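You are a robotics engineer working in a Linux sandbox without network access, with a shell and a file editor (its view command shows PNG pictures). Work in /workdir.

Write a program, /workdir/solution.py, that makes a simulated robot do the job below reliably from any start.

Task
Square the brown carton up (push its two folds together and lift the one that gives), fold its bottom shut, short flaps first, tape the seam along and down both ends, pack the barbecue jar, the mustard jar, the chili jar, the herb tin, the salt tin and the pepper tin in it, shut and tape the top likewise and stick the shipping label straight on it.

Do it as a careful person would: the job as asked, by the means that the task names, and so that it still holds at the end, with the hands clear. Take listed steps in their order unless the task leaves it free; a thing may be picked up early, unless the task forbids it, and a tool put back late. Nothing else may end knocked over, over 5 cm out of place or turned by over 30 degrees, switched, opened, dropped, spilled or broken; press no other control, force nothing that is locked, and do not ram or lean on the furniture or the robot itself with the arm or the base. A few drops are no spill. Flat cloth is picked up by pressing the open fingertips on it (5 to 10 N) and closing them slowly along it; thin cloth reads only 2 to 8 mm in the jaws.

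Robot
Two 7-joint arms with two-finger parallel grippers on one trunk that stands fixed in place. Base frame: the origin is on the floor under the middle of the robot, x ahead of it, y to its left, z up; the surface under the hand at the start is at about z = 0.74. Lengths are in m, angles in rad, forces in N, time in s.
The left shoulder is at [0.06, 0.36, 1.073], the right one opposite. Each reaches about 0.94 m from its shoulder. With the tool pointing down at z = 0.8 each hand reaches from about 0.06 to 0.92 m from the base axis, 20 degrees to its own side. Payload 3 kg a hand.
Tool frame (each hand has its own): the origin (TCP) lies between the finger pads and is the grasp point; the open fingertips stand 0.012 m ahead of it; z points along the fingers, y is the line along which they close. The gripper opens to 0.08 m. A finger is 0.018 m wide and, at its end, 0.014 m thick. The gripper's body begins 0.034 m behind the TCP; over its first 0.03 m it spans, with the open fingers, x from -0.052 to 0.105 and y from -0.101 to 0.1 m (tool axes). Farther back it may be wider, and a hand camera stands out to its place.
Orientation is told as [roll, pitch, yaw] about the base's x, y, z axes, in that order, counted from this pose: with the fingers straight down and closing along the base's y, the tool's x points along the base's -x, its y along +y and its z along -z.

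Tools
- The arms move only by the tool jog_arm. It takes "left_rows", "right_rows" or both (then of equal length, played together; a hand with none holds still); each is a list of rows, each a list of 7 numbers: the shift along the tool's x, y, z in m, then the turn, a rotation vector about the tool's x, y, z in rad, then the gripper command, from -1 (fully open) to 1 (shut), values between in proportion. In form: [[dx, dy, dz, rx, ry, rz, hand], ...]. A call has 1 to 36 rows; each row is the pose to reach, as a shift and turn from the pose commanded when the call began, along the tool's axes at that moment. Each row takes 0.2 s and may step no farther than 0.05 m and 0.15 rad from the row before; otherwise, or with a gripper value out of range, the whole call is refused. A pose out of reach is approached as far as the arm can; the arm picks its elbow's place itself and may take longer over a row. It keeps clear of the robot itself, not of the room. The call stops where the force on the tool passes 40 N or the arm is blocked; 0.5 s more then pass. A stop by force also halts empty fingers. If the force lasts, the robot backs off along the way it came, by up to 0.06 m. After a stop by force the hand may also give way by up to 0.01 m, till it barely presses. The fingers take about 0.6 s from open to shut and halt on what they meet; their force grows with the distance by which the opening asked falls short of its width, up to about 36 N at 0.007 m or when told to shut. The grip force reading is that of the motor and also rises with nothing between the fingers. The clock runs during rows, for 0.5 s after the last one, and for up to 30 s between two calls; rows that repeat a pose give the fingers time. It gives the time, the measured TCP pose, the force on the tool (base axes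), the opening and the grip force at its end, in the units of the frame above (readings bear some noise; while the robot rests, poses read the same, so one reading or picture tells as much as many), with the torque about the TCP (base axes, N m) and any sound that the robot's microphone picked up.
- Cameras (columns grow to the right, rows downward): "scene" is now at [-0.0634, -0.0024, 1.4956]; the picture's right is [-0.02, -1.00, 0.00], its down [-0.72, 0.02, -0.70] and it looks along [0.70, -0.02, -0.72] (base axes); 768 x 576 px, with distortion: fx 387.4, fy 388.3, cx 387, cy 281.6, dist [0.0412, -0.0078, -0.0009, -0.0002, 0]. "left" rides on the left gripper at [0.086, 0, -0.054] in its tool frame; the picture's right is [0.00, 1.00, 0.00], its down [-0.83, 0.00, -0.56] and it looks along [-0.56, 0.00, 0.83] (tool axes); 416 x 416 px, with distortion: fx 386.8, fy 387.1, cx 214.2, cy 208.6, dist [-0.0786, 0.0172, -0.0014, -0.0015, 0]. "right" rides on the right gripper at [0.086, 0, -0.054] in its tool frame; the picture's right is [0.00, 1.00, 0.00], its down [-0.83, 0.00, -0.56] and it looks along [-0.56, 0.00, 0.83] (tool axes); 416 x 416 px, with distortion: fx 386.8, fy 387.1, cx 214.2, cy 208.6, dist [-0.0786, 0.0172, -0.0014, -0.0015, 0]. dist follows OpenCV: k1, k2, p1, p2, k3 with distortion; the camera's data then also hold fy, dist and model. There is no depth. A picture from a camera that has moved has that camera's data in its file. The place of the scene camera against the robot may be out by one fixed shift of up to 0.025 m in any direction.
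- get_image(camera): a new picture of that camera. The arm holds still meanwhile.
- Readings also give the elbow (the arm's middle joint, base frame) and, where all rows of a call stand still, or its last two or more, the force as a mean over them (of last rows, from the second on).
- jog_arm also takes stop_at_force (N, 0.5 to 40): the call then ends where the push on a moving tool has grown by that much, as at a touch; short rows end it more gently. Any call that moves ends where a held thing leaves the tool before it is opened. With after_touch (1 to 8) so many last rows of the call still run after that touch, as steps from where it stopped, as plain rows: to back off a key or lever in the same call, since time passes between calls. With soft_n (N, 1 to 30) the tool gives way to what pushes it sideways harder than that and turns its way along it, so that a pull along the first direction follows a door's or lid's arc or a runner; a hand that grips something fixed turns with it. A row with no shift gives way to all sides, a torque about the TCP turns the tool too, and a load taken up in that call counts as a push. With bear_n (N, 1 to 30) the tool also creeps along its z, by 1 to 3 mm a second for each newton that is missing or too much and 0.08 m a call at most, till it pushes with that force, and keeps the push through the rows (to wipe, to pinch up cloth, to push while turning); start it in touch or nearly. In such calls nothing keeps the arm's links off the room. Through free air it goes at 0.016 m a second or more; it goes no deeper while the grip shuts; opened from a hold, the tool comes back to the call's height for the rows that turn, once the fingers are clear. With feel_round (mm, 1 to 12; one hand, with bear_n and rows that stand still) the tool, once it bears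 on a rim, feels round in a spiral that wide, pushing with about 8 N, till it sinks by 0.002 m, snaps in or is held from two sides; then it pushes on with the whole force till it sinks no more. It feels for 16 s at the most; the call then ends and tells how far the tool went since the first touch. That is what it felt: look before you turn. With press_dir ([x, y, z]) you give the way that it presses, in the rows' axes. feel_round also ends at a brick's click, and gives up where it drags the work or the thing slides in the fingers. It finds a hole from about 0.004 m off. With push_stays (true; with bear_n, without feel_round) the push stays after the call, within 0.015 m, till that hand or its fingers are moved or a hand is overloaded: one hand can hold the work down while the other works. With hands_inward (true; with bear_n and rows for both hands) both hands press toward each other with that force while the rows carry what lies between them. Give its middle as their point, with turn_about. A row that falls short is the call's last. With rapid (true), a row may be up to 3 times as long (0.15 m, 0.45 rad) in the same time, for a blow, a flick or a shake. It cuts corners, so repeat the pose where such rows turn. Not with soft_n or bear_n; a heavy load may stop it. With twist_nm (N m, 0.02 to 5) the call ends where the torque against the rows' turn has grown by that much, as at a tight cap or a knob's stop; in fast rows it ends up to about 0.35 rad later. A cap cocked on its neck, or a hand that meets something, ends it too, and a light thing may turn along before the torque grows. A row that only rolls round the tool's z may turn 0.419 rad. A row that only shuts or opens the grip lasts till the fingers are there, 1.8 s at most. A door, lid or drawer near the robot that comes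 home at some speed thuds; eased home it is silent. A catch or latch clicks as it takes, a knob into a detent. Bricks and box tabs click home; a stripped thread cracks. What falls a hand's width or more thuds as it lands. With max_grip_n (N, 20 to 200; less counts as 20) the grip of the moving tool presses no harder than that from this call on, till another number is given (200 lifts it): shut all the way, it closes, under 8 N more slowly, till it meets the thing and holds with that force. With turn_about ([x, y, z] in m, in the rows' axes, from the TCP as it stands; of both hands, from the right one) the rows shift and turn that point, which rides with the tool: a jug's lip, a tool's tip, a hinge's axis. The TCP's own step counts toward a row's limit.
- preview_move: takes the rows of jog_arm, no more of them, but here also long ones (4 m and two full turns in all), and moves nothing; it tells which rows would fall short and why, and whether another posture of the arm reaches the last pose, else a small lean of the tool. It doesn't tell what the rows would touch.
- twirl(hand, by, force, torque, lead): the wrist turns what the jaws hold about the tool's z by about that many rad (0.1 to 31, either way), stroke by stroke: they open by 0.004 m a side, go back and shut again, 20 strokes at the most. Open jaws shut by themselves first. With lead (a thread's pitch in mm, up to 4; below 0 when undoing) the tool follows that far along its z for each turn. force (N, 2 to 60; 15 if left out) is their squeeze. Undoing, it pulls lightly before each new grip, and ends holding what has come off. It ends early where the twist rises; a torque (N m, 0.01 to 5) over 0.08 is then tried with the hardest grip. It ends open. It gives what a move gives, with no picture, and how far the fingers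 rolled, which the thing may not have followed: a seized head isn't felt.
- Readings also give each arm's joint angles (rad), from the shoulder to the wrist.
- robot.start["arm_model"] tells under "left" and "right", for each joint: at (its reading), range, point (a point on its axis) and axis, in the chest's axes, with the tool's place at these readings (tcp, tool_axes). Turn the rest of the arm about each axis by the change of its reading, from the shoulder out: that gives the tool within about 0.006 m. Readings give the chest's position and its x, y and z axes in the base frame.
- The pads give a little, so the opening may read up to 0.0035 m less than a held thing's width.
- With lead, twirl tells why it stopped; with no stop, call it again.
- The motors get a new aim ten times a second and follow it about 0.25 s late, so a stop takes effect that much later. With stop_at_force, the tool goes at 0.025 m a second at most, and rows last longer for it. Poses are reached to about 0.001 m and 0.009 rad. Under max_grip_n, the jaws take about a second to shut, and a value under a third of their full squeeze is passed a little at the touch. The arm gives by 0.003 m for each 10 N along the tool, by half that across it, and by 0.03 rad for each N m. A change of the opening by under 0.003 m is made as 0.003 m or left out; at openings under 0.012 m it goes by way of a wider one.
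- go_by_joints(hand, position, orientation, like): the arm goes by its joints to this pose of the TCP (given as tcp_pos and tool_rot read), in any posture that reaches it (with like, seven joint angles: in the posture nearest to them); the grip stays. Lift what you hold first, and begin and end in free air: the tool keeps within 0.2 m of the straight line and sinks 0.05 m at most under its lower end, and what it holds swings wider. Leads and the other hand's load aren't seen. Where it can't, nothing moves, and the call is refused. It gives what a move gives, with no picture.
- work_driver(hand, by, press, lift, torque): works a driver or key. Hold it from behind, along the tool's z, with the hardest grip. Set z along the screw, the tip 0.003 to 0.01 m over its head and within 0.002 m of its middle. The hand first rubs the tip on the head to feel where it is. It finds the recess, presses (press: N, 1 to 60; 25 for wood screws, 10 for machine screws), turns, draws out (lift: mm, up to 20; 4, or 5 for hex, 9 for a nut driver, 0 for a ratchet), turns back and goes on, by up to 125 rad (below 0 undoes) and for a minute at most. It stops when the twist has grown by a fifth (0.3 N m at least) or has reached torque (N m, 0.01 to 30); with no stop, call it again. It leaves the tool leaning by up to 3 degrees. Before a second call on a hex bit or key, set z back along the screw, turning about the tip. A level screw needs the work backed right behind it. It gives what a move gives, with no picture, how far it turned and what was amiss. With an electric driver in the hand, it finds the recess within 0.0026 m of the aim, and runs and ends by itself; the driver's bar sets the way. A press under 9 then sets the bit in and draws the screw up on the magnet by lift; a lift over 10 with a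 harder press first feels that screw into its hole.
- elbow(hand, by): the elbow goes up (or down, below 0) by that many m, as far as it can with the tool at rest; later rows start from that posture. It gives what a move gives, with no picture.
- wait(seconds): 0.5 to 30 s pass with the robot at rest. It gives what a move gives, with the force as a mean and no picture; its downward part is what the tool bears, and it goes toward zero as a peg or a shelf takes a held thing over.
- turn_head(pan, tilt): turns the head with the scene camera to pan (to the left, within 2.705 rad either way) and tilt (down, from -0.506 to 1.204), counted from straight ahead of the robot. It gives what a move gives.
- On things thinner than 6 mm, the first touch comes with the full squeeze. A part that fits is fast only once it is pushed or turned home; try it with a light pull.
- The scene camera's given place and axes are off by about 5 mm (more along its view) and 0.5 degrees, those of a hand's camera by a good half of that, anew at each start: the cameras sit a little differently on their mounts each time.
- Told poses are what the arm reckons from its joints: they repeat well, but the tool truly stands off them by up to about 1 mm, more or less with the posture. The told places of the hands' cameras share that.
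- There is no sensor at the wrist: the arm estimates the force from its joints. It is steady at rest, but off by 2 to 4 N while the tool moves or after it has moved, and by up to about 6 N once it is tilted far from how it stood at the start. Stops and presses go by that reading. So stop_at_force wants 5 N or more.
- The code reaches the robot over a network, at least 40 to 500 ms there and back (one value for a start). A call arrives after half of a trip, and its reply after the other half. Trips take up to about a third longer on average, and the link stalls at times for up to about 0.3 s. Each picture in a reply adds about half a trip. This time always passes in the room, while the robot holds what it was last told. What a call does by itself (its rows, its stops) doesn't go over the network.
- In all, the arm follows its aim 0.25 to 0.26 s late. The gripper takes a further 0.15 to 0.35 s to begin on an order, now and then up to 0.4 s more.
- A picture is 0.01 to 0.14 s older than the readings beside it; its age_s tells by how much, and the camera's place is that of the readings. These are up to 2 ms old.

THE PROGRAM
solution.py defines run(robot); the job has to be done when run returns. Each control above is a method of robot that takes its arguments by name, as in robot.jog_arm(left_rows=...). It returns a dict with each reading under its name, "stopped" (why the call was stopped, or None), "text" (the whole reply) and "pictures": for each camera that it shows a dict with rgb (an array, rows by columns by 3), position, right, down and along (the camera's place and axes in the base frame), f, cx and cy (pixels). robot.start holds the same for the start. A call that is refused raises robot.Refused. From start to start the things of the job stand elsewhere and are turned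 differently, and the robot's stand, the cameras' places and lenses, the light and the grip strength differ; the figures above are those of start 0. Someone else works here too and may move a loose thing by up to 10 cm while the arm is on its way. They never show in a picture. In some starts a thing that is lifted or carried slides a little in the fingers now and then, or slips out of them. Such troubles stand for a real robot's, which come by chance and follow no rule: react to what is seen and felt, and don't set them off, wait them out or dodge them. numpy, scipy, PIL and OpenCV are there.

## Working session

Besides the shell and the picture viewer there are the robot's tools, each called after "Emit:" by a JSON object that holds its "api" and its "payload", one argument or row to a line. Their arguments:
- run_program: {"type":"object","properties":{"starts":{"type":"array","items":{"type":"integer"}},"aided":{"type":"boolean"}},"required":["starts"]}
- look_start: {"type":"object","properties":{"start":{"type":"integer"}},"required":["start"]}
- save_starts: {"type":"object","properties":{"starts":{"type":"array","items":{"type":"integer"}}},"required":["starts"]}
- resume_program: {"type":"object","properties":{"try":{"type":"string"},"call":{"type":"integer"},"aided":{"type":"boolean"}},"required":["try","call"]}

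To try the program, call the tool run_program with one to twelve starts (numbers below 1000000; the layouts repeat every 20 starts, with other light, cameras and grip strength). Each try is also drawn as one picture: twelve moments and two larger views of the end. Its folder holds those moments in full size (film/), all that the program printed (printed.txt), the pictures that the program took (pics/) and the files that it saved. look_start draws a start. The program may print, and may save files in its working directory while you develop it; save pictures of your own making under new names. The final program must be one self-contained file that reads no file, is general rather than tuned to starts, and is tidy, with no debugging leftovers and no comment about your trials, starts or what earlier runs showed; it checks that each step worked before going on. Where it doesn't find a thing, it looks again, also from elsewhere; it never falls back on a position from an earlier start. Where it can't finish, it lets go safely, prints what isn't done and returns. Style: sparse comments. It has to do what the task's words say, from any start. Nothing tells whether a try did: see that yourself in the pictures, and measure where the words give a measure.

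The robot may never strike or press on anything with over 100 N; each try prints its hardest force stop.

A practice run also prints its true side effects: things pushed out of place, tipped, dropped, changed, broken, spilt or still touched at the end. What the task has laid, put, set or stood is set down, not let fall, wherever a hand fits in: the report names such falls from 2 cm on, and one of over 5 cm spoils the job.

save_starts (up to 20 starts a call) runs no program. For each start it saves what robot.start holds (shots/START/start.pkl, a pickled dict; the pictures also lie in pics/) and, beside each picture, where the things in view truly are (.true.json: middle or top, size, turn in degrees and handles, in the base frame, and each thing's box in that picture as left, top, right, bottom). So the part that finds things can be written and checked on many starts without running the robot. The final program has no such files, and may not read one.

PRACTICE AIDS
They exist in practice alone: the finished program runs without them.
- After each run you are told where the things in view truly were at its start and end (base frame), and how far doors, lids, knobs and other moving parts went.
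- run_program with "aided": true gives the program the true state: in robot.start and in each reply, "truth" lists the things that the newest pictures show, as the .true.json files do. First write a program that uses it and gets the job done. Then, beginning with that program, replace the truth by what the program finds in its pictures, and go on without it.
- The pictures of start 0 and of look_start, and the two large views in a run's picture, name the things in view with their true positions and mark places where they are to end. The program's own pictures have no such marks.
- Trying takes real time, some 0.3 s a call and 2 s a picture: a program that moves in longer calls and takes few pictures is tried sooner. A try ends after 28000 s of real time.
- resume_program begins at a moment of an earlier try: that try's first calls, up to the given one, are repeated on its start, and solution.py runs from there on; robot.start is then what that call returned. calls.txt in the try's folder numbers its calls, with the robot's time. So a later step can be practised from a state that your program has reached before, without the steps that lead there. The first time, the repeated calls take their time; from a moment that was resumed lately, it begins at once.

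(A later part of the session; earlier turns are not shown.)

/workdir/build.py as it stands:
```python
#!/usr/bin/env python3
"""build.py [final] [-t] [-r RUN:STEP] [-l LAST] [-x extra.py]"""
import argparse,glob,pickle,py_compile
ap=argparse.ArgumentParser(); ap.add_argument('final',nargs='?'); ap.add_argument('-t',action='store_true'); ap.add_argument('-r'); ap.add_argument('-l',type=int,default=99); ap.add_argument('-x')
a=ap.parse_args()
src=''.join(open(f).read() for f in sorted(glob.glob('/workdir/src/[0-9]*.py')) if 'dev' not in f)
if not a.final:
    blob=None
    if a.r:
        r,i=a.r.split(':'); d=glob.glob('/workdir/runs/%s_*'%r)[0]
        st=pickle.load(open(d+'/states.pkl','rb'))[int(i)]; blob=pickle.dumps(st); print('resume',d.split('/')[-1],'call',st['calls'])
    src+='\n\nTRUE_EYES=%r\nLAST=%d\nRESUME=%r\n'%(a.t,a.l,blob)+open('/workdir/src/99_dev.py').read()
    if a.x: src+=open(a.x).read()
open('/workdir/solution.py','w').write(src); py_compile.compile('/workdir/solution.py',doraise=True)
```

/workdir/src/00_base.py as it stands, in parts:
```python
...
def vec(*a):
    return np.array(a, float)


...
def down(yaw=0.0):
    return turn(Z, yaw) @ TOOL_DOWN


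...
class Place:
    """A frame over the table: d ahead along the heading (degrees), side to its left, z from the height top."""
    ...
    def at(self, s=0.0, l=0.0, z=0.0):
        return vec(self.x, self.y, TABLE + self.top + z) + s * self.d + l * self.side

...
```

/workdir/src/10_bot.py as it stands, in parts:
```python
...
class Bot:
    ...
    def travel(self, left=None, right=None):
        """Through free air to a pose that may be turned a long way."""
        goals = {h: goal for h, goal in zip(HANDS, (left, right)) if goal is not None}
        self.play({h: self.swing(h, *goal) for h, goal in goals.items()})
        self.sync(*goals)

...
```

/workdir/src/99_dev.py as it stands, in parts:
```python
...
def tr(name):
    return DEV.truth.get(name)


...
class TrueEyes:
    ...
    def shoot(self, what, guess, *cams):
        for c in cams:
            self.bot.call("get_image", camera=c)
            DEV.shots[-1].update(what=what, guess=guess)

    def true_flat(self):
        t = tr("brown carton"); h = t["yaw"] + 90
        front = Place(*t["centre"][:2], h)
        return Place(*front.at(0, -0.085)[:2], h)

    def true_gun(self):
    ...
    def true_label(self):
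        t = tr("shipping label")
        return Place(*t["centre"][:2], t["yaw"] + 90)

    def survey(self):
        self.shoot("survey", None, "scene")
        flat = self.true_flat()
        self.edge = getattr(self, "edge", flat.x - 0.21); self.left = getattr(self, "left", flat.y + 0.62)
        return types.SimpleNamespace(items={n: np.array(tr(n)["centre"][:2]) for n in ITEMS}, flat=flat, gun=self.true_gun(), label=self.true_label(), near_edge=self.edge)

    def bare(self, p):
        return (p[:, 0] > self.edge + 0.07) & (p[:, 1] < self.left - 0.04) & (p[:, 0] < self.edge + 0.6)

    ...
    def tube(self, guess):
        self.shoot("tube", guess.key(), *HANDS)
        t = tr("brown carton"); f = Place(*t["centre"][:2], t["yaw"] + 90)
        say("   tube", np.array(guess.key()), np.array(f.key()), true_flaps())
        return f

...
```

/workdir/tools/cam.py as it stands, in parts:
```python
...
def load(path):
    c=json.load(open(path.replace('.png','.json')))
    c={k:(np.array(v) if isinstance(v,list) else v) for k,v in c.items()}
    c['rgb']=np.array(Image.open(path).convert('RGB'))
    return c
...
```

Emit:
{"api": "run_program", "payload": {
  "starts": [4,11,0],
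  "aided": true
}}

```text
start 4: the program ran to its end; ended at 4 s after 5 calls; force stops 0; side effects: none; picture: runs/040_start4/film.png
truly, at the start (base frame, m): brown carton middle [0.585, 0.035, 0.742], turned -90.0 degrees; barbecue jar middle [0.671, 0.405, 0.777], turned -100.0 degrees; brown carton inside top [0.54, 0.035, 0.828], turned -90.0 degrees; mustard jar middle [0.768, 0.135, 0.777], turned 111.0 degrees; chili jar middle [0.772, -0.035, 0.777], turned 102.0 degrees; herb tin middle [0.582, 0.281, 0.769], turned 166.0 degrees; salt tin middle [0.483, 0.392, 0.769], turned 5.0 degrees; pepper tin middle [0.716, 0.299, 0.769], turned 125.0 degrees; shipping label middle [0.66, -0.51, 0.815], turned -90.0 degrees; brown carton back wall middle [0.585, -0.135, 0.752], turned to 178.0 degrees (shut 90.0, open 0.0); brown carton back bottom flap middle [0.491, -0.135, 0.752], turned to 0.0 degrees (shut 90.0, open 0.0); brown carton back top flap middle [0.679, -0.135, 0.752], turned to 0.0 degrees (shut 90.0, open 0.0); brown carton right bottom flap middle [0.495, -0.17, 0.745], turned to -0.0 degrees (shut 90.0, open 0.0); red tape gun middle [0.584, -0.361, 0.769], turned 10.0 degrees; brown carton left wall middle [0.585, 0.07, 0.749], turned to 2.0 degrees (shut 90.0, open 0.0); brown carton front bottom flap middle [0.491, 0.035, 0.742], turned to 0.0 degrees (shut 90.0, open 0.0)
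truly, at the end (base frame, m): barbecue jar middle [0.671, 0.405, 0.777], turned -100.0 degrees; brown carton inside top [0.54, 0.035, 0.828], turned -90.0 degrees; mustard jar middle [0.768, 0.135, 0.777], turned 111.0 degrees; chili jar middle [0.772, -0.035, 0.777], turned 102.0 degrees; herb tin middle [0.582, 0.281, 0.769], turned 166.0 degrees; salt tin middle [0.483, 0.392, 0.769], turned 5.0 degrees; pepper tin middle [0.716, 0.299, 0.769], turned 125.0 degrees; shipping label middle [0.66, -0.51, 0.815], turned -90.0 degrees
truly, parts that move: brown carton back wall turns from 90 (shut) to 0 (open) degrees: 178 at the start, 178 to 178 on the way, 178 at the end; brown carton back bottom flap turns from 90 (shut) to 0 (open) degrees: 0 at the start, 0 to 0 on the way, 0 at the end; brown carton back top flap turns from 90 (shut) to 0 (open) degrees: 0 at the start, 0 to 0 on the way, 0 at the end; brown carton right bottom flap turns from 90 (shut) to 0 (open) degrees: -0 at the start, -0 to -0 on the way, -0 at the end; brown carton left wall turns from 90 (shut) to 0 (open) degrees: 2 at the start, 2 to 2 on the way, 2 at the end; brown carton front bottom flap turns from 90 (shut) to 0 (open) degrees: 0 at the start, 0 to 0 on the way, 0 at the end
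FAILED in find the things TypeError("'NoneType' object is not subscriptable")

start 11: the program ran to its end; ended at 5 s after 5 calls; force stops 0; side effects: none; picture: runs/040_start11/film.png
truly, at the start (base frame, m): barbecue jar middle [0.346, 0.262, 0.777], turned 147.0 degrees; brown carton inside top [0.375, -0.048, 0.828], turned -75.0 degrees; mustard jar middle [0.427, 0.173, 0.777], turned 6.0 degrees; chili jar middle [0.569, 0.246, 0.777], turned 2.0 degrees; herb tin middle [0.301, 0.145, 0.769], turned 83.0 degrees; salt tin middle [0.552, 0.141, 0.769], turned -26.0 degrees; pepper tin middle [0.481, 0.309, 0.769], turned 132.0 degrees; shipping label middle [0.437, -0.573, 0.815], turned -99.0 degrees; brown carton back top flap middle [0.551, -0.178, 0.752], turned to 0.0 degrees (shut 90.0, open 0.0); brown carton back wall middle [0.461, -0.202, 0.752], turned to 178.0 degrees (shut 90.0, open 0.0); brown carton back bottom flap middle [0.37, -0.225, 0.752], turned to 0.0 degrees (shut 90.0, open 0.0); leaflet middle [0.781, -0.097, 0.873], turned -81.0 degrees; brown carton front top flap middle [0.509, -0.014, 0.742], turned to 0.0 degrees (shut 90.0, open 0.0); brown carton left top flap middle [0.496, 0.019, 0.749], turned to 0.0 degrees (shut 90.0, open 0.0); brown carton left wall middle [0.409, -0.003, 0.749], turned to 2.0 degrees (shut 90.0, open 0.0); brown carton front bottom flap middle [0.327, -0.061, 0.742], turned to 0.0 degrees (shut 90.0, open 0.0)
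truly, at the end (base frame, m): barbecue jar middle [0.346, 0.262, 0.777], turned 147.0 degrees; brown carton inside top [0.375, -0.048, 0.828], turned -75.0 degrees; mustard jar middle [0.427, 0.173, 0.777], turned 6.0 degrees; chili jar middle [0.569, 0.246, 0.777], turned 2.0 degrees; herb tin middle [0.301, 0.145, 0.769], turned 83.0 degrees; salt tin middle [0.552, 0.141, 0.769], turned -26.0 degrees; pepper tin middle [0.481, 0.309, 0.769], turned 132.0 degrees; shipping label middle [0.437, -0.573, 0.815], turned -99.0 degrees; label feeder middle [0.463, -0.577, 0.777], turned -99.0 degrees
truly, parts that move: brown carton back top flap turns from 90 (shut) to 0 (open) degrees: 0 at the start, 0 to 0 on the way, 0 at the end; brown carton back wall turns from 90 (shut) to 0 (open) degrees: 178 at the start, 178 to 178 on the way, 178 at the end; brown carton back bottom flap turns from 90 (shut) to 0 (open) degrees: 0 at the start, 0 to 0 on the way, 0 at the end; brown carton front top flap turns from 90 (shut) to 0 (open) degrees: 0 at the start, 0 to 0 on the way, 0 at the end; brown carton left top flap turns from 90 (shut) to 0 (open) degrees: 0 at the start, 0 to 0 on the way, 0 at the end; brown carton left wall turns from 90 (shut) to 0 (open) degrees: 2 at the start, 2 to 2 on the way, 2 at the end; brown carton front bottom flap turns from 90 (shut) to 0 (open) degrees: 0 at the start, 0 to 0 on the way, 0 at the end
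FAILED in find the things TypeError("'NoneType' object is not subscriptable")

start 0: the program ran to its end; ended at 6 s after 6 calls; force stops 0; side effects: none; picture: runs/040_start0/film.png
truly, at the start (base frame, m): brown carton middle [0.512, 0.084, 0.742], turned -61.0 degrees; barbecue jar middle [0.465, 0.264, 0.777], turned 22.0 degrees; brown carton inside top [0.473, 0.062, 0.828], turned -61.0 degrees; mustard jar middle [0.435, 0.365, 0.777], turned 168.0 degrees; chili jar middle [0.551, 0.35, 0.777], turned -133.0 degrees; herb tin middle [0.716, 0.383, 0.769], turned 56.0 degrees; salt tin middle [0.562, 0.464, 0.769], turned 70.0 degrees; pepper tin middle [0.732, 0.114, 0.769], turned 121.0 degrees; shipping label middle [0.65, -0.486, 0.815], turned -91.0 degrees; brown carton back bottom flap middle [0.511, -0.11, 0.752], turned to 0.0 degrees (shut 90.0, open 0.0); brown carton left wall middle [0.496, 0.115, 0.749], turned to 2.0 degrees (shut 90.0, open 0.0); brown carton back wall middle [0.594, -0.065, 0.752], turned to 178.0 degrees (shut 90.0, open 0.0); brown carton left top flap middle [0.575, 0.158, 0.749], turned to 0.0 degrees (shut 90.0, open 0.0); brown carton left bottom flap middle [0.417, 0.072, 0.749], turned to 0.0 degrees (shut 90.0, open 0.0); red tape gun middle [0.575, -0.31, 0.769], turned 0.0 degrees; brown carton back top flap middle [0.676, -0.021, 0.752], turned to 0.0 degrees (shut 90.0, open 0.0)
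truly, at the end (base frame, m): brown carton middle [0.512, 0.084, 0.742], turned -61.0 degrees; barbecue jar middle [0.465, 0.264, 0.777], turned 22.0 degrees; brown carton inside top [0.473, 0.062, 0.828], turned -61.0 degrees; mustard jar middle [0.435, 0.365, 0.777], turned 168.0 degrees; chili jar middle [0.551, 0.35, 0.777], turned -133.0 degrees; herb tin middle [0.716, 0.383, 0.769], turned 56.0 degrees; salt tin middle [0.562, 0.464, 0.769], turned 70.0 degrees; pepper tin middle [0.732, 0.114, 0.769], turned 121.0 degrees; shipping label middle [0.65, -0.486, 0.815], turned -91.0 degrees
truly, parts that move: brown carton back bottom flap turns from 90 (shut) to 0 (open) degrees: 0 at the start, 0 to 0 on the way, 0 at the end; brown carton left wall turns from 90 (shut) to 0 (open) degrees: 2 at the start, 2 to 2 on the way, 2 at the end; brown carton back wall turns from 90 (shut) to 0 (open) degrees: 178 at the start, 178 to 178 on the way, 178 at the end; brown carton left top flap turns from 90 (shut) to 0 (open) degrees: 0 at the start, 0 to 0 on the way, 0 at the end; brown carton left bottom flap turns from 90 (shut) to 0 (open) degrees: 0 at the start, 0 to 0 on the way, 0 at the end; brown carton back top flap turns from 90 (shut) to 0 (open) degrees: 0 at the start, 0 to 0 on the way, 0 at the end; brown carton front bottom flap turns from 90 (shut) to 0 (open) degrees: 0 at the start, 0 to 0 on the way, 0 at the end
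FAILED in find the things TypeError("'NoneType' object is not subscriptable")
```

```bash
cd /workdir; ls -t runs | head -3
```

```text
040_start0
040_start11
040_start4
```

```bash
cd /workdir; ls runs/040_start4/pics | head; python3 - <<'E'
import cv2,glob,numpy as np
ims=[cv2.imread(sorted(glob.glob(f'runs/040_start{s}/pics/*scene.png'))[-1]) for s in (4,11,0)]
cv2.imwrite('v/a.png',np.hstack([cv2.resize(i,None,fx=.75,fy=.75) for i in ims]))
E
cat runs/040_start4/log.txt | cut -c1-250 | head -8
```

```text
000_left.json
000_left.png
000_right.json
000_right.png
000_scene.json
000_scene.png
002_scene.json
002_scene.png
003_scene.json
003_scene.png
=== 0 find the things (after call 0)
  1  3.6 find_things:408>survey:404>park:401   | l [0.3 0.5 1.13] F[-1 1 0] w0.0399 q[-0.2 -1. -0.3 2.7 -0.2 1.4 -0.3] | r [ 0.301 -0.499 1.13 ] F[-1 1 0] w0.0399 q[-0. -1. -0.4 2.7 -0.3 1.4 -0.2]
Traceback (most recent call last):
  File "solution.py", line 981, in run
    step()
    ~~~~^^
  File "solution.py", line 408, in find_things
    seen = self.survey()
```

View /workdir/v/a.png

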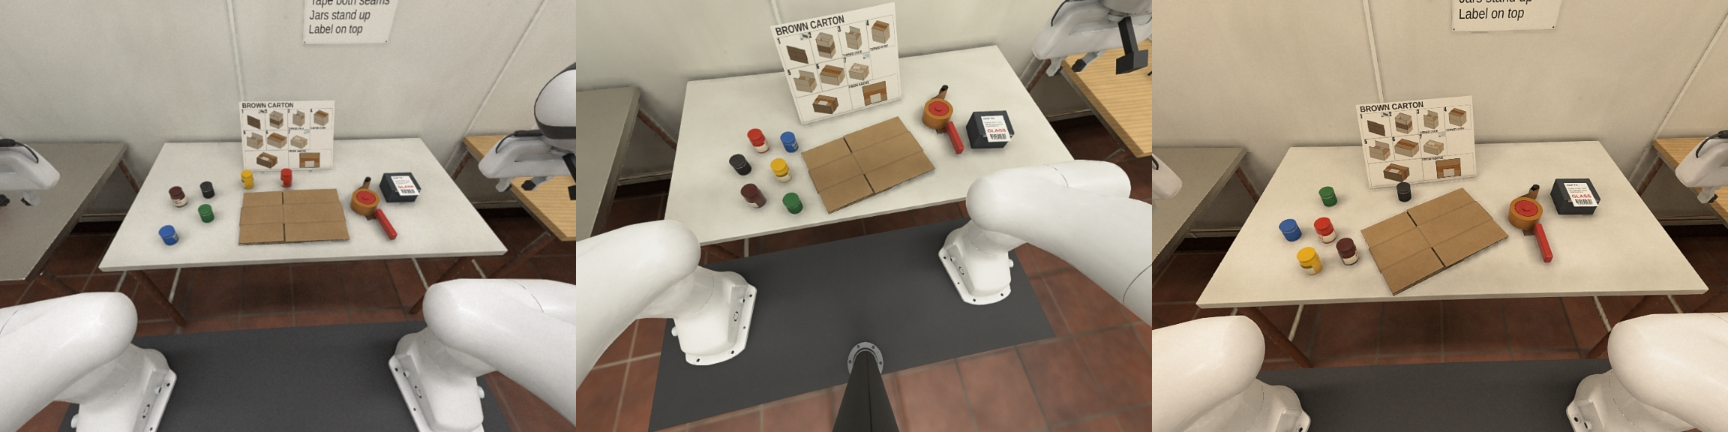

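```bash
cd /workdir; python3 - <<'E'
import pickle,json,glob
for s in (4,11):
    for sh in pickle.load(open(f'runs/040_start{s}/shots.pkl','rb')):
        print(s,sh['cam'],[t['name'] for t in sh['truth']])
for s in range(20):
    o=[]
    for c in ('scene','left','right'):
        d=json.load(open(f'shots/{s}/pics/000_{c}.true.json')); d=d if isinstance(d,list) else d.get('things',d)
        n=[t['name'] for t in d]; o.append(c[0]+':'+('G' if 'red tape gun' in n else '-')+('C' if 'brown carton' in n else '-')+('I' if 'brown carton inside' in n else '-'))
    print(s,*o,end=' | ')
E
cat runs/040_start4/pics/002_scene.json | head -c 700
```

```text
4 scene ['brown carton', 'barbecue jar', 'brown carton inside', 'mustard jar', 'chili jar', 'herb tin', 'salt tin', 'pepper tin', 'shipping label']
4 scene ['brown carton', 'barbecue jar', 'brown carton inside', 'mustard jar', 'chili jar', 'herb tin', 'salt tin', 'pepper tin', 'shipping label']
4 left ['barbecue jar', 'brown carton inside', 'mustard jar', 'chili jar', 'herb tin', 'salt tin', 'pepper tin', 'shipping label']
4 right ['barbecue jar', 'brown carton inside', 'mustard jar', 'chili jar', 'herb tin', 'salt tin', 'pepper tin', 'shipping label']
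11 scene ['barbecue jar', 'brown carton inside', 'mustard jar', 'chili jar', 'herb tin', 'salt tin', 'pepper tin', 'shipping label', 'label feeder']
11 scene ['barbecue jar', 'brown carton inside', 'mustard jar', 'chili jar', 'herb tin', 'salt tin', 'pepper tin', 'shipping label', 'label feeder']
11 left ['barbecue jar', 'brown carton inside', 'mustard jar', 'chili jar', 'herb tin', 'salt tin', 'pepper tin', 'shipping label', 'label feeder']
11 right ['barbecue jar', 'brown carton inside', 'mustard jar', 'chili jar', 'herb tin', 'salt tin', 'pepper tin', 'shipping label', 'label feeder']
0 s:GCI l:GCI r:GCI | 1 s:--I l:--I r:--I | 2 s:-CI l:-CI r:-CI | 3 s:--I l:--I r:--I | 4 s:GCI l:GCI r:GCI | 5 s:--I l:--I r:--I | 6 s:-CI l:-CI r:-CI | 7 s:-CI l:-CI r:-CI | 8 s:G-I l:G-I r:G-I | 9 s:--I l:--I r:--I | 10 s:-CI l:-CI r:-CI | 11 s:--I l:--I r:--I | 12 s:GCI l:GCI r:GCI | 13 s:GCI l:GCI r:GCI | 14 s:GCI l:GCI r:GCI | 15 s:-CI l:-CI r:-CI | 16 s:-CI l:-CI r:-CI | 17 s:-CI l:-CI r:-CI | 18 s:-CI l:-CI r:-CI | 19 s:G-I l:G-I r:G-I | {"position": [-0.0652, -0.0045, 1.4929], "right": [-0.0453, -0.999, 0.0], "down": [-0.7335, 0.0333, -0.6789], "along": [0.6782, -0.0308, -0.7343], "f": 327.6, "cx": 387.0, "cy": 281.6, "fy": 328.4, "dist": [0.0412, -0.0078, -0.0009, -0.0002, 0], "model": "radial", "age_s": 0.128}
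```

```bash
cd /workdir; python3 - <<'E'
def sub(f,a,b):
    s=open(f).read(); assert s.count(a)==1,(f,a,s.count(a)); open(f,'w').write(s.replace(a,b))
D='src/99_dev.py'
sub(D,'''        t = tr("brown carton"); h = t["yaw"] + 90
        front = Place(*t["centre"][:2], h)
        return Place(*front.at(0, -0.085)[:2], h)
''','''        t = tr("brown carton inside"); h = t["yaw"] + 90
        return Place(*Place(*t["top"][:2], h).at(0.045, -0.085)[:2], h)
''')
sub(D,'''        flat = self.true_flat()
        self.edge''','''        flat = self.true_flat()
        if not tr("red tape gun"):
            l = self.true_label()
            self.bot.travel(right=(vec(l.x - 0.12, l.y + 0.19, 1.05), down()))
            self.shoot("gun", None, "right")
        self.edge''')
sub(D,'''        t = tr("brown carton"); f = Place(*t["centre"][:2], t["yaw"] + 90)
''','''        t = tr("brown carton inside"); f = Place(*Place(*t["top"][:2], t["yaw"] + 90).at(0.045)[:2], t["yaw"] + 90)
''')
E
./build.py -t
```

```text
(no output)
```

Emit:
{"api": "run_program", "payload": {
  "starts": [4,11],
  "aided": true
}}

```text
start 4: the program ran to its end; ended at 177 s after 83 calls; force stops 1, the hardest at 40 N; side effects: none; picture: runs/041_start4/film.png
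truly, at the start (base frame, m): brown carton middle [0.585, 0.035, 0.742], turned -90.0 degrees; barbecue jar middle [0.671, 0.405, 0.777], turned -100.0 degrees; brown carton inside top [0.54, 0.035, 0.828], turned -90.0 degrees; mustard jar middle [0.768, 0.135, 0.777], turned 111.0 degrees; chili jar middle [0.772, -0.035, 0.777], turned 102.0 degrees; herb tin middle [0.582, 0.281, 0.769], turned 166.0 degrees; salt tin middle [0.483, 0.392, 0.769], turned 5.0 degrees; pepper tin middle [0.716, 0.299, 0.769], turned 125.0 degrees; shipping label middle [0.66, -0.51, 0.815], turned -90.0 degrees; brown carton back wall middle [0.585, -0.135, 0.752], turned to 178.0 degrees (shut 90.0, open 0.0); brown carton back bottom flap middle [0.491, -0.135, 0.752], turned to 0.0 degrees (shut 90.0, open 0.0); brown carton back top flap middle [0.679, -0.135, 0.752], turned to 0.0 degrees (shut 90.0, open 0.0); brown carton right bottom flap middle [0.495, -0.17, 0.745], turned to -0.0 degrees (shut 90.0, open 0.0); red tape gun middle [0.584, -0.361, 0.769], turned 10.0 degrees; brown carton left wall middle [0.585, 0.07, 0.749], turned to 2.0 degrees (shut 90.0, open 0.0); brown carton front bottom flap middle [0.491, 0.035, 0.742], turned to 0.0 degrees (shut 90.0, open 0.0)
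truly, at the end (base frame, m): brown carton middle [0.538, 0.052, 0.876], turned -159.0 degrees; barbecue jar middle [0.671, 0.405, 0.777], turned -100.0 degrees; brown carton inside top [0.569, -0.029, 0.921], turned -159.0 degrees; mustard jar middle [0.781, 0.19, 0.777], turned 112.0 degrees; chili jar middle [0.801, 0.349, 0.777], turned 131.0 degrees; herb tin middle [0.58, 0.38, 0.769], turned 166.0 degrees; salt tin middle [0.483, 0.392, 0.769], turned 5.0 degrees; pepper tin middle [0.716, 0.299, 0.769], turned 125.0 degrees; shipping label middle [0.66, -0.51, 0.815], turned -90.0 degrees; brown carton right bottom flap middle [0.455, -0.073, 0.966], turned to -0.4 degrees (shut 90.0, open 0.0); brown carton left bottom flap middle [0.683, 0.015, 0.966], turned to -0.3 degrees (shut 90.0, open 0.0); brown carton back bottom flap middle [0.601, -0.11, 0.97], turned to 0.0 degrees (shut 90.0, open 0.0); brown carton front bottom flap middle [0.538, 0.052, 0.97], turned to 0.1 degrees (shut 90.0, open 0.0); brown carton right wall middle [0.456, -0.073, 0.876], turned to 89.8 degrees (shut 90.0, open 0.0); brown carton left wall middle [0.683, 0.015, 0.876], turned to 89.8 degrees (shut 90.0, open 0.0); brown carton back wall middle [0.601, -0.11, 0.876], turned to 90.2 degrees (shut 90.0, open 0.0)
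truly, parts that move: brown carton back wall turns from 90 (shut) to 0 (open) degrees: 178 at the start, 47.6 to 178 on the way, 90.2 at the end; brown carton back bottom flap turns from 90 (shut) to 0 (open) degrees: 0 at the start, 0 to 0 on the way, 0 at the end; brown carton back top flap turns from 90 (shut) to 0 (open) degrees: 0 at the start, 0 to 0 on the way, 0 at the end; brown carton right bottom flap turns from 90 (shut) to 0 (open) degrees: -0 at the start, -0.4 to -0 on the way, -0.4 at the end; brown carton left wall turns from 90 (shut) to 0 (open) degrees: 2 at the start, 2 to 132.4 on the way, 89.8 at the end; brown carton front bottom flap turns from 90 (shut) to 0 (open) degrees: 0 at the start, 0 to 0.1 on the way, 0.1 at the end; brown carton right wall turns from 90 (shut) to 0 (open) degrees: 2 at the start, 2 to 90.2 on the way, 89.8 at the end; brown carton right top flap turns from 90 (shut) to 0 (open) degrees: -0 at the start, -0 to -0 on the way, 0 at the end
FAILED in fold the bottom shut Trouble('a move fell short (stopped in row 3 (left hand): the force on the tool passed its limit at 40 N (the readings are from after the stop) (hand on the other arm); the commanded pose is now the m

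start 11: the program ran to its end; ended at 132 s after 64 calls; force stops 0; side effects: mo carton right is still touched; mo carton back is still touched; picture: runs/041_start11/film.png
truly, at the start (base frame, m): barbecue jar middle [0.346, 0.262, 0.777], turned 147.0 degrees; brown carton inside top [0.375, -0.048, 0.828], turned -75.0 degrees; mustard jar middle [0.427, 0.173, 0.777], turned 6.0 degrees; chili jar middle [0.569, 0.246, 0.777], turned 2.0 degrees; herb tin middle [0.301, 0.145, 0.769], turned 83.0 degrees; salt tin middle [0.552, 0.141, 0.769], turned -26.0 degrees; pepper tin middle [0.481, 0.309, 0.769], turned 132.0 degrees; shipping label middle [0.437, -0.573, 0.815], turned -99.0 degrees; brown carton back top flap middle [0.551, -0.178, 0.752], turned to 0.0 degrees (shut 90.0, open 0.0); brown carton back wall middle [0.461, -0.202, 0.752], turned to 178.0 degrees (shut 90.0, open 0.0); brown carton back bottom flap middle [0.37, -0.225, 0.752], turned to 0.0 degrees (shut 90.0, open 0.0); leaflet middle [0.781, -0.097, 0.873], turned -81.0 degrees; brown carton front top flap middle [0.509, -0.014, 0.742], turned to 0.0 degrees (shut 90.0, open 0.0); brown carton left top flap middle [0.496, 0.019, 0.749], turned to 0.0 degrees (shut 90.0, open 0.0); brown carton left wall middle [0.409, -0.003, 0.749], turned to 2.0 degrees (shut 90.0, open 0.0); brown carton front bottom flap middle [0.327, -0.061, 0.742], turned to 0.0 degrees (shut 90.0, open 0.0)
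truly, at the end (base frame, m): brown carton middle [0.458, -0.118, 0.742], turned -90.0 degrees; shipping label middle [0.437, -0.573, 0.815], turned -99.0 degrees; brown carton left wall middle [0.457, 0.02, 0.827], turned to 101.1 degrees (shut 90.0, open 0.0); brown carton right wall middle [0.458, -0.224, 0.827], turned to 101.1 degrees (shut 90.0, open 0.0); brown carton left top flap middle [0.547, 0.02, 0.827], turned to 0.0 degrees (shut 90.0, open 0.0); brown carton left bottom flap middle [0.367, 0.02, 0.827], turned to 0.0 degrees (shut 90.0, open 0.0); brown carton back wall middle [0.458, -0.085, 0.912], turned to 78.9 degrees (shut 90.0, open 0.0); brown carton right top flap middle [0.548, -0.223, 0.827], turned to -0.0 degrees (shut 90.0, open 0.0); brown carton right bottom flap middle [0.368, -0.224, 0.827], turned to -0.0 degrees (shut 90.0, open 0.0); brown carton back top flap middle [0.551, -0.085, 0.912], turned to 0.0 degrees (shut 90.0, open 0.0); brown carton back bottom flap middle [0.364, -0.086, 0.912], turned to 0.0 degrees (shut 90.0, open 0.0); brown carton front top flap middle [0.552, -0.118, 0.742], turned to 0.0 degrees (shut 90.0, open 0.0); brown carton front bottom flap middle [0.364, -0.119, 0.742], turned to 0.1 degrees (shut 90.0, open 0.0); red tape gun middle [0.551, -0.433, 0.769], turned 0.0 degrees; leaflet middle [0.827, -0.118, 0.873], turned -92.0 degrees; label feeder middle [0.463, -0.577, 0.777], turned -99.0 degrees
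truly, parts that move: brown carton back top flap turns from 90 (shut) to 0 (open) degrees: 0 at the start, 0 to 0 on the way, 0 at the end; brown carton back wall turns from 90 (shut) to 0 (open) degrees: 178 at the start, 78.9 to 178 on the way, 78.9 at the end; brown carton back bottom flap turns from 90 (shut) to 0 (open) degrees: 0 at the start, 0 to 0 on the way, 0 at the end; brown carton front top flap turns from 90 (shut) to 0 (open) degrees: 0 at the start, 0 to 0 on the way, 0 at the end; brown carton left top flap turns from 90 (shut) to 0 (open) degrees: 0 at the start, 0 to 0 on the way, 0 at the end; brown carton left wall turns from 90 (shut) to 0 (open) degrees: 2 at the start, 2 to 101.1 on the way, 101.1 at the end; brown carton front bottom flap turns from 90 (shut) to 0 (open) degrees: 0 at the start, 0 to 0.1 on the way, 0.1 at the end; brown carton left bottom flap turns from 90 (shut) to 0 (open) degrees: 0 at the start, 0 to 0 on the way, 0 at the end
FAILED in square the carton up Trouble('a move fell short (out of reach)')
```

```bash
cd /workdir; for r in $(ls -t runs | head -2); do stat -c '%w %y %n' runs/$r/log.txt; done
```

```text
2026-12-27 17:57:36.812031054 +0000 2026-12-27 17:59:15.284035762 +0000 runs/041_start4/log.txt
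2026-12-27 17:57:36.728031050 +0000 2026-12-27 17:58:47.852034450 +0000 runs/041_start11/log.txt
```

```bash
cd /workdir; cut -c1-330 runs/041_start11/log.txt | sed 's/  */ /g' | grep -v "^ *File\|^ *~\|\^" | awk 'NR>0' | tail -48 | cut -c1-260
```

```text
 21 37.4 clear_site:527>set_aside:512>pick:495 | l [0.427 0.172 0.84 ] F[ 0 0 -1] w0.0760 q[-0.2 0.1 0.6 2.7 -0.2 0.4 0.6]
 22 39.5 clear_site:527>set_aside:512>pick:496 | l [0.428 0.172 0.81 ] F[ 1 -1 0] w0.0760 q[-0.1 0.2 0.5 2.7 -0.4 0.3 0.8]
 23 41.7 clear_site:527>set_aside:512>pick:497 | l [0.428 0.172 0.81 ] F[ 0 -1 -1] w0.0499 q[-0.1 0.2 0.5 2.7 -0.4 0.3 0.8]
 24 45.1 clear_site:527>set_aside:519 | l [0.66 0.19 0.9 ] F[ 0 0 -2] w0.0499 q[-0.2 0.5 0.5 1.9 -0.3 0.8 0.5]
 25 46.6 lear_site:527>set_aside:520>set_down:505 | l [0.66 0.188 0.828] F[ 1 0 -2] w0.0499 q[-0.2 0.6 0.5 1.9 -0.4 0.7 0.5]
 26 48.6 lear_site:527>set_aside:520>set_down:506 | l [0.66 0.188 0.81 ] F[ 0 0 -2] w0.0499 q[-0.2 0.7 0.4 1.9 -0.4 0.7 0.6] >> stopped in row 1 (left hand): the force on the tool changed by as much as was asked; the commanded pose now lies on the row's line, 
 27 50.3 lear_site:527>set_aside:520>set_down:507 | l [0.66 0.188 0.81 ] F[0 0 0] w0.0589 q[-0.2 0.7 0.4 1.9 -0.4 0.7 0.6]
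 28 52.0 lear_site:527>set_aside:520>set_down:508 | l [0.66 0.19 0.96] F[ 1 -1 -1] w0.0589 q[-0.2 0.4 0.6 1.9 -0.2 0.9 0.4]
 29 54.5 clear_site:527>set_aside:512>pick:492 | l [0.308 0.141 0.959] F[ 0 -1 -1] w0.0757 q[ 0.1 -0.6 0.7 2.8 0.5 0.9 -0.4]
 item herb tin [0.301 0.145] [0.301, 0.145, 0.769] 0 
 31 57.0 clear_site:527>set_aside:512>pick:495 | l [0.301 0.143 0.824] F[ 0 -1 0] w0.0757 q[-0.2 -0. 1. 2.9 0.1 0.3 -0. ]
 32 59.1 clear_site:527>set_aside:512>pick:496 | l [0.3 0.144 0.794] F[ 0 -1 1] w0.0757 q[-0.1 0.2 0.7 2.9 -0.5 0.2 0.4]
 33 61.3 clear_site:527>set_aside:512>pick:497 | l [0.3 0.144 0.794] F[ 0 -1 1] w0.0487 q[-0.1 0.2 0.7 2.9 -0.5 0.2 0.4]
 34 65.8 clear_site:527>set_aside:519 | l [0.5 0.409 0.884] F[ 0 -1 -1] w0.0487 q[-0.7 0.1 0.6 2.6 -0.1 0.6 0.1]
 35 67.3 lear_site:527>set_aside:520>set_down:505 | l [0.5 0.409 0.811] F[ 0 -2 0] w0.0487 q[-0.7 0.3 0.5 2.5 -0.4 0.4 0.3]
 36 69.2 lear_site:527>set_aside:520>set_down:506 | l [0.499 0.408 0.794] F[-1 -2 -1] w0.0487 q[-0.7 0.4 0.5 2.5 -0.4 0.4 0.3] >> stopped in row 1 (left hand): the force on the tool changed by as much as was asked; the commanded pose now lies on the row's line
 37 70.9 lear_site:527>set_aside:520>set_down:507 | l [0.499 0.41 0.794] F[ 0 -2 -1] w0.0577 q[-0.7 0.4 0.5 2.5 -0.4 0.4 0.3]
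 38 72.8 lear_site:527>set_aside:520>set_down:508 | l [0.5 0.41 0.96] F[ 1 0 -1] w0.0577 q[-0.8 -0.1 0.6 2.5 0.1 0.8 -0.1]
 39 75.2 clear_site:527>set_aside:512>pick:492 | l [0.551 0.141 0.959] F[1 0 0] w0.0757 q[-0.5 0.2 0.9 2.2 -0.2 0.8 0.6]
 item salt tin [0.552 0.141] [0.552, 0.141, 0.769] 0 
 41 77.4 clear_site:527>set_aside:512>pick:495 | l [0.553 0.141 0.823] F[0 0 0] w0.0757 q[-0.3 0.5 0.7 2.2 -0.6 0.6 0.8]
 42 79.5 clear_site:527>set_aside:512>pick:496 | l [0.552 0.141 0.793] F[0 0 0] w0.0757 q[-0.2 0.6 0.6 2.2 -0.7 0.5 0.9]
 43 81.9 clear_site:527>set_aside:512>pick:497 | l [0.552 0.141 0.793] F[0 0 0] w0.0490 q[-0.2 0.6 0.6 2.2 -0.7 0.5 0.9]
 44 85.0 clear_site:527>set_aside:519 | l [0.72 0.11 0.883] F[-1 0 -1] w0.0490 q[-0.1 0.8 0.6 1.5 -0.5 1. 0.7]
 45 86.7 lear_site:527>set_aside:520>set_down:505 | l [0.721 0.11 0.812] F[ 0 -2 -1] w0.0490 q[-0.1 0.9 0.6 1.5 -0.6 0.9 0.7]
 46 88.7 lear_site:527>set_aside:520>set_down:506 | l [0.721 0.111 0.793] F[ 0 -1 0] w0.0490 q[-0.1 1. 0.6 1.5 -0.6 0.9 0.7] >> stopped in row 1 (left hand): the force on the tool changed by as much as was asked; the commanded pose now lies on the row's line, 
 47 90.4 lear_site:527>set_aside:520>set_down:507 | l [0.721 0.11 0.794] F[ 0 -1 -1] w0.0580 q[-0.1 1. 0.6 1.5 -0.6 0.9 0.7]
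 48 92.3 lear_site:527>set_aside:520>set_down:508 | l [0.719 0.109 0.96 ] F[ 1 -1 -1] w0.0580 q[-0.2 0.7 0.7 1.5 -0.5 1.1 0.6]
=== 2 square the carton up (after call 48)
 49 96.2 square:558>drag:550 | l [ 0.412 -0.012 0.92 ] F[1 0 0] w0.0299 q[-0.4 0.3 1.2 2.3 -0.5 0.7 -0.2] | r [ 0.47 -0.226 0.922] F[ 0 -1 2] w0.0299 q[ 0.8 -0.1 -0.5 2.6 -0.1 0.6 -1.5]
 50 98.0 square:558>drag:551 | l [ 0.412 -0.013 0.771] F[ 1 -1 0] w0.0299 q[-0. 0.7 0.7 2.3 -0.9 0.5 0.1] | r [ 0.469 -0.225 0.775] F[-1 -1 2] w0.0299 q[ 0.7 0.4 -0.3 2.6 0.4 0.2 -1.8]
 51 103.2 square:558>drag:552 | l [0.458 0.017 0.763] F[-4 0 11] w0.0296 q[-0.1 0.7 0.7 2.2 -1. 0.6 -0.2] | r [ 0.461 -0.201 0.765] F[-1 -1 10] w0.0302 q[ 0.7 0.4 -0.3 2.6 0.5 0.2 -1.6]
 52 105.4 square:558>drag:554>find_flat:417 | l [0.459 0.018 1. ] F[ 0 -1 -1] w0.0299 q[-0.8 0.3 1.5 2.2 -0.4 0.9 -0.6] | r [ 0.459 -0.201 1. ] F[ 0 -1 2] w0.0299 q[ 0.9 -0.3 -0.6 2.6 -0.2 0.9 -1. ]
 53 109.0 square:558>drag:554>find_flat:418 | l [0.311 0.049 1.07 ] F[ 1 -2 0] w0.0400 q[-1.6 0.6 2.5 2.5 -0.4 1.1 1.2] | r [ 0.309 -0.231 1.069] F[0 1 1] w0.0400 q[ 0.6 -0.9 -0.1 2.8 -0.1 1.2 0.5]
 flat [ 0.46 -0.091 0. ] [ 0.458 -0.093 0. ] bbf=0 btf=0 bw=178 fbf=0.1 lbf=0 ltf=0 lw=2
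 56 114.0 square:566 | l [0.457 0.132 0.912] F[ 0 -1 0] w0.0499 q[-1.3 -0. 1.8 2.5 0. 0.6 -1.1] | r [ 0.458 -0.318 0.917] F[0 1 1] w0.0499 q[ 0.7 -0.2 -0.6 2.7 -0.4 0.7 -1.1]
 57 115.9 square:567 | l [0.458 0.132 0.773] F[ 0 -2 0] w0.0499 q[-1.8 -0.5 2.5 2.4 0.9 0.4 -1.7] | r [ 0.458 -0.318 0.775] F[0 0 1] w0.0499 q[ 0.7 0.3 -0.5 2.7 0. 0.2 -1.4]
 58 117.3 square:568 | l [0.458 0.132 0.753] F[1 0 0] w0.0499 q[-1.9 -0.6 2.6 2.4 0.9 0.4 -1.7] | r [ 0.458 -0.318 0.755] F[-1 0 1] w0.0499 q[ 0.6 0.4 -0.4 2.7 0.1 0.1 -1.4]
 59 120.0 square:569 | l [0.459 0.121 0.754] F[ 0 36 6] w0.0499 q[-1.9 -0.6 2.5 2.4 0.9 0.4 -1.7] | r [ 0.457 -0.306 0.755] F[ 1 -39 6] w0.0499 q[ 0.6 0.4 -0.4 2.6 0.1 0.2 -1.3]
 60 129.0 square:571 | l [0.458 0.045 0.757] F[ 2 3 -1] w0.0499 q[-1.5 -0.8 2.2 2.3 1.8 0.9 -2.3] | r [ 0.458 -0.212 0.924] F[ 0 -1 6] w0.0499 q[ 1.2 0.2 -0.6 2.3 -0.6 1.3 -0.6]
 61 130.1 square:571 | l [0.458 0.049 0.757] F[2 0 1] w0.0499 q[-1.5 -0.8 2.2 2.3 1.8 0.9 -2.3] | r [ 0.458 -0.208 0.923] F[1 1 5] w0.0499 q[ 1.2 0.2 -0.6 2.3 -0.6 1.3 -0.6] >> right hand out of reach, approached as far as the arm can: row 1 (row 1: the arm wo
Traceback (most recent call last):
<run_path>.Trouble: a move fell short (out of reach)

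 bbf=0 btf=0 bw=78.9 fbf=0.1 ftf=0 lbf=0 ltf=0 lw=101.1 rbf=-0 rtf=-0 rw=101.1
```

View /workdir/runs/041_start11/film.png

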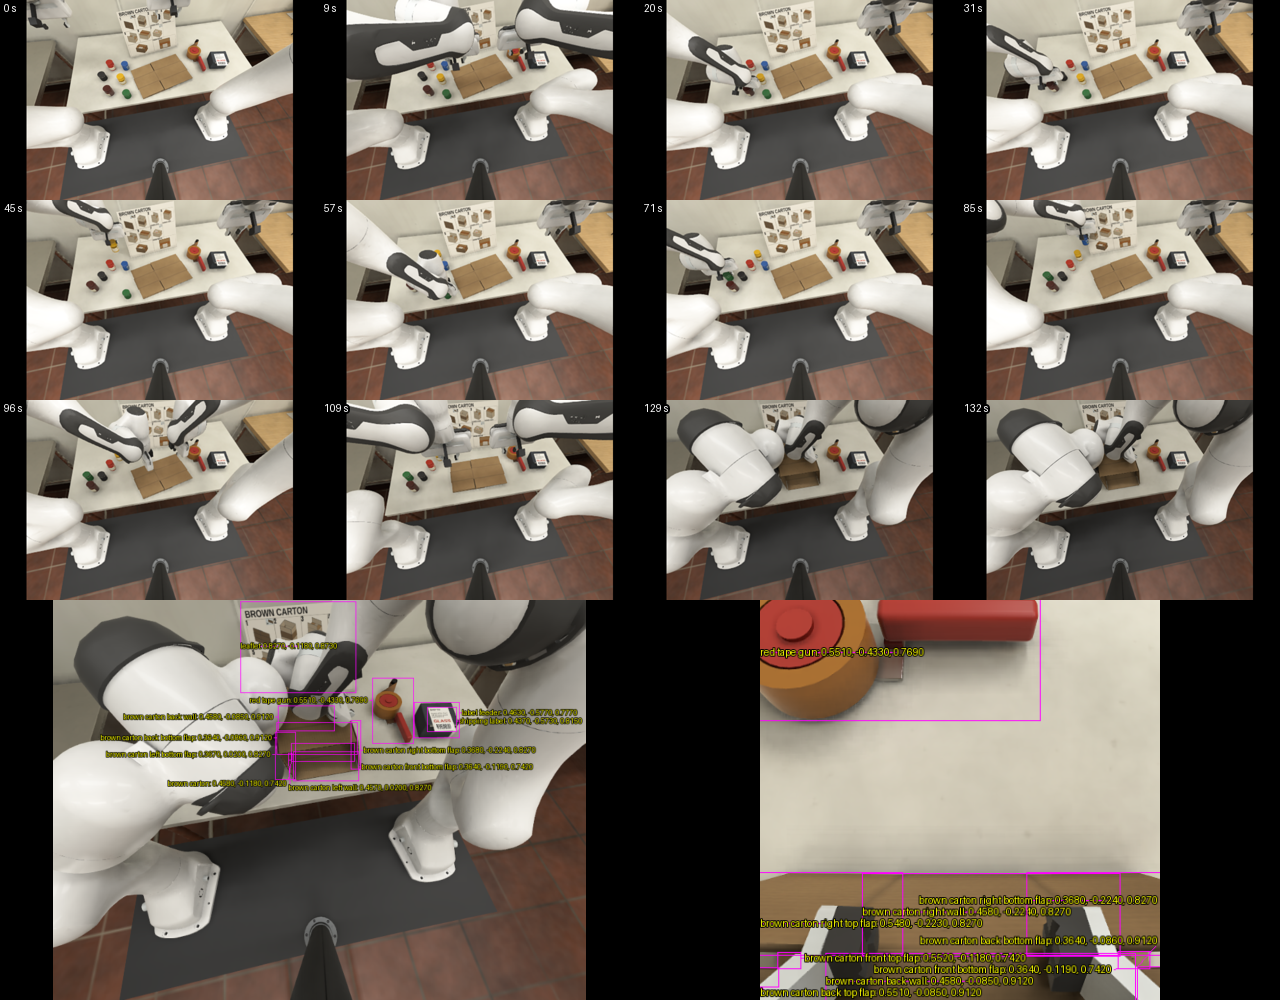

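```bash
cd /workdir; cat > tools/log.sh <<'E'
#!/bin/bash
# log.sh RUN [from-call] [to-call] [width]
f=$(ls -d /workdir/runs/$1*/ | head -1)log.txt
awk -v a=${2:-0} -v b=${3:-9999} '{ if ($1 ~ /^[0-9]+$/) c=$1; if (c>=a && c<=b) print }' $f | grep -v '^ *File\|^ *~\|\^\^\|^Traceback\|^    [a-z]' | sed 's/  */ /g; s/\[ /[/g; s/ \]/]/g; s/\([ \[-]\)0\./\1./g; s/[^ ]*>\([a-z_]*:[0-9]*\) /\1 /; s/the force on the tool changed by as much as was asked.*/TOUCH/' | cut -c1-${4:-230}
E
chmod +x tools/log.sh; tools/log.sh 041_start4 58 99 330; grep -o "right hand out of reach.*" runs/041_start11/log.txt; tail -3 runs/041_start11/calls.txt | cut -c1-600
```

```text
 58 133.2 square:581 | r [.571 -.246 1.03] F[-2 -2 1] w0.0501 q[1. .2 -.5 2. -.6 1.4 -.9]
=== 3 stand the carton on its head (after call 58)
 59 134.0 stand_up:610 | l [.571 .353 1.02] F[-2 -1 -1] w0.0501 q[-1.1 -.1 1.1 2.3 .1 .9 -.9]
 60 135.9 stand_up:611 | l [.572 .161 1.1] F[-2 0 0] w0.0801 q[-.9 -.1 1.3 2. .1 1.1 -1.2] | r [.571 -.238 1.1] F[0 -2 2] w0.0801 q[.8 -.1 -.6 2.1 -.1 1.1 -1.3]
 tube [.572 -.038 .] [.572 -.044 .] bbf=0 btf=0 bw=91.8 lbf=-0 ltf=-0 lw=88.2 rbf=0 rtf=0 rw=88.2
 63 140.6 turn_over:599 | l [.571 .115 1.076] F[-2 1 2] w0.0501 q[-1.2 .4 1.4 2.3 1.5 1. -.2] | r [.571 -.203 1.075] F[0 0 -2] w0.0501 q[.6 .1 -.8 2.3 1.6 1.6 -.2]
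 64 142.5 turn_over:600 | l [.571 .113 .875] F[-3 2 0] w0.0501 q[-.8 .9 .9 2.2 1.3 .9 -.6] | r [.572 -.201 .876] F[1 -2 -2] w0.0501 q[.5 .7 -.6 2.2 1.8 1.8 -.6]
 65 144.8 carry:588 | l [.573 .092 .875] F[-4 19 7] w0.0498 q[-.7 .9 1. 2.2 1.4 .8 -.6] | r [.572 -.181 .876] F[0 -17 -1] w0.0501 q[.5 .7 -.6 2.2 1.8 1.8 -.5]
 66 150.9 carry:588 | l [.62 .106 .888] F[-4 15 2] w0.0501 q[-.6 .9 .8 1.9 1.1 1. 1.3] | r [.619 -.167 .889] F[1 -16 -2] w0.0501 q[.5 .7 -.6 1.9 1.7 1.8 1.2]
 67 152.6 carry:588 | l [.62 .106 .877] F[-4 15 10] w0.0498 q[-.6 .9 .8 1.9 1.1 1. 1.3] | r [.619 -.168 .877] F[1 -18 4] w0.0501 q[.5 .8 -.5 1.9 1.7 1.8 1.2]
 68 154.8 carry:588 | l [.618 .127 .877] F[-3 0 2] w0.0501 q[-.6 .9 .7 1.9 1.1 1.1 1.3] | r [.618 -.188 .877] F[0 -1 -3] w0.0501 q[.5 .8 -.6 1.9 1.6 1.8 1.1]
 69 156.4 turn_over:606 | l [.617 .128 1.077] F[-4 2 1] w0.0501 q[-.8 .4 .9 2. 1.2 1.2 1.5] | r [.618 -.187 1.077] F[1 0 -4] w0.0501 q[.6 .4 -.7 2. 1.5 1.8 1.4]
 70 164.2 stand_up:618 | l [.57 .091 1.141] F[-1 -1 -1] w0.0801 q[-.5 .1 1. 1.8 -.1 1.3 .5] | r [.573 -.153 1.138] F[1 0 1] w0.0801 q[.8 . -.4 1.9 .1 1.3 -2.5]
 71 165.3 stand_up:618 | l [.57 .092 1.141] F[-1 -1 0] w0.0801 q[-.5 .1 1. 1.8 -.1 1.3 .5] | r [.57 -.151 1.141] F[0 2 2] w0.0801 q[.8 -. -.4 1.9 -. 1.2 -2.7]
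 box [.57 -.03 90.] [.57 -.031 90.] z .921 tilt 90 bbf=0 bw=89.9 fbf=0.1 lbf=-0 lw=90.1 rbf=0 rtf=0 rw=90.1
 74 167.0 stand_up:621 | l [.57 .091 1.041] F[-1 0 0] w0.0399 q[-.4 .2 1. 2. -.2 1. .6] | r [.571 -.153 1.04] F[-1 1 1] w0.0399 q[.8 . -.4 2.1 . 1. -2.8]
 75 168.2 stand_up:622 | l [.571 .091 .991] F[0 1 -2] w0.0399 q[-.4 .3 1. 2.1 -.3 .9 .7] | r [.57 -.152 .991] F[0 0 0] w0.0399 q[.8 .1 -.4 2.2 .1 .9 -2.8]
 76 169.6 stand_up:623 | l [.571 .091 .99] F[0 1 -2] w0.0030 q[-.4 .3 1. 2.1 -.3 .9 .7] | r [.571 -.152 .991] F[0 1 -1] w0.0033 q[.8 .1 -.4 2.2 .1 .9 -2.8]
 77 173.0 stand_up:624 | l [.684 .014 .99] F[-2 0 0] w0.0030 q[-.1 .8 .9 1.4 -.7 1.3 -.4] | r [.457 -.073 .991] F[3 0 1] w0.0033 q[.8 -.1 -.2 2.4 -. .8 -1.3]
 78 174.6 stand_up:625 | l [.684 .014 .99] F[0 0 0] w0.0300 q[-.1 .8 .9 1.4 -.7 1.3 -.4] | r [.456 -.073 .991] F[0 -1 2] w0.0303 q[.8 -.1 -.2 2.4 -. .8 -1.3]
=== 4 fold the bottom shut (after call 78)
 79 175.6 flare:644 | l [.684 .015 1.048] F[0 0 0] w0.0300 q[-.1 .8 .9 1.3 -.6 1.4 -.4] | r [.457 -.073 1.048] F[-1 2 -3] w0.0303 q[.8 -.1 -.2 2.3 -. 1. -1.3]
 80 177.0 flare:645 | l [.66 .017 1.049] F[0 0 -2] w0.0165 q[-.3 .8 1.1 1.5 -.7 1.3 -.3] | r [.481 -.077 1.048] F[-1 0 0] w0.0000 q[.8 -.1 -.2 2.2 -. 1. -1.3] >> stopped in row 3 (left hand): the force on the tool passed its limit at 40 N (the readings are from after the stop) (hand on the other arm); the commanded pose is now t
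<run_path>.Trouble: a move fell short (stopped in row 3 (left hand): the force on the tool passed its limit at 40 N (the readings are from after the stop) (hand on the other arm); the commanded pose is now the measured one)

right hand out of reach, approached as far as the arm can: row 1 (row 1: the arm would meet the other arm; short by 0.005 m and 0.0 rad)
62 130.4 s get_image
63 131.0 s get_image
64 131.5 s get_image
```

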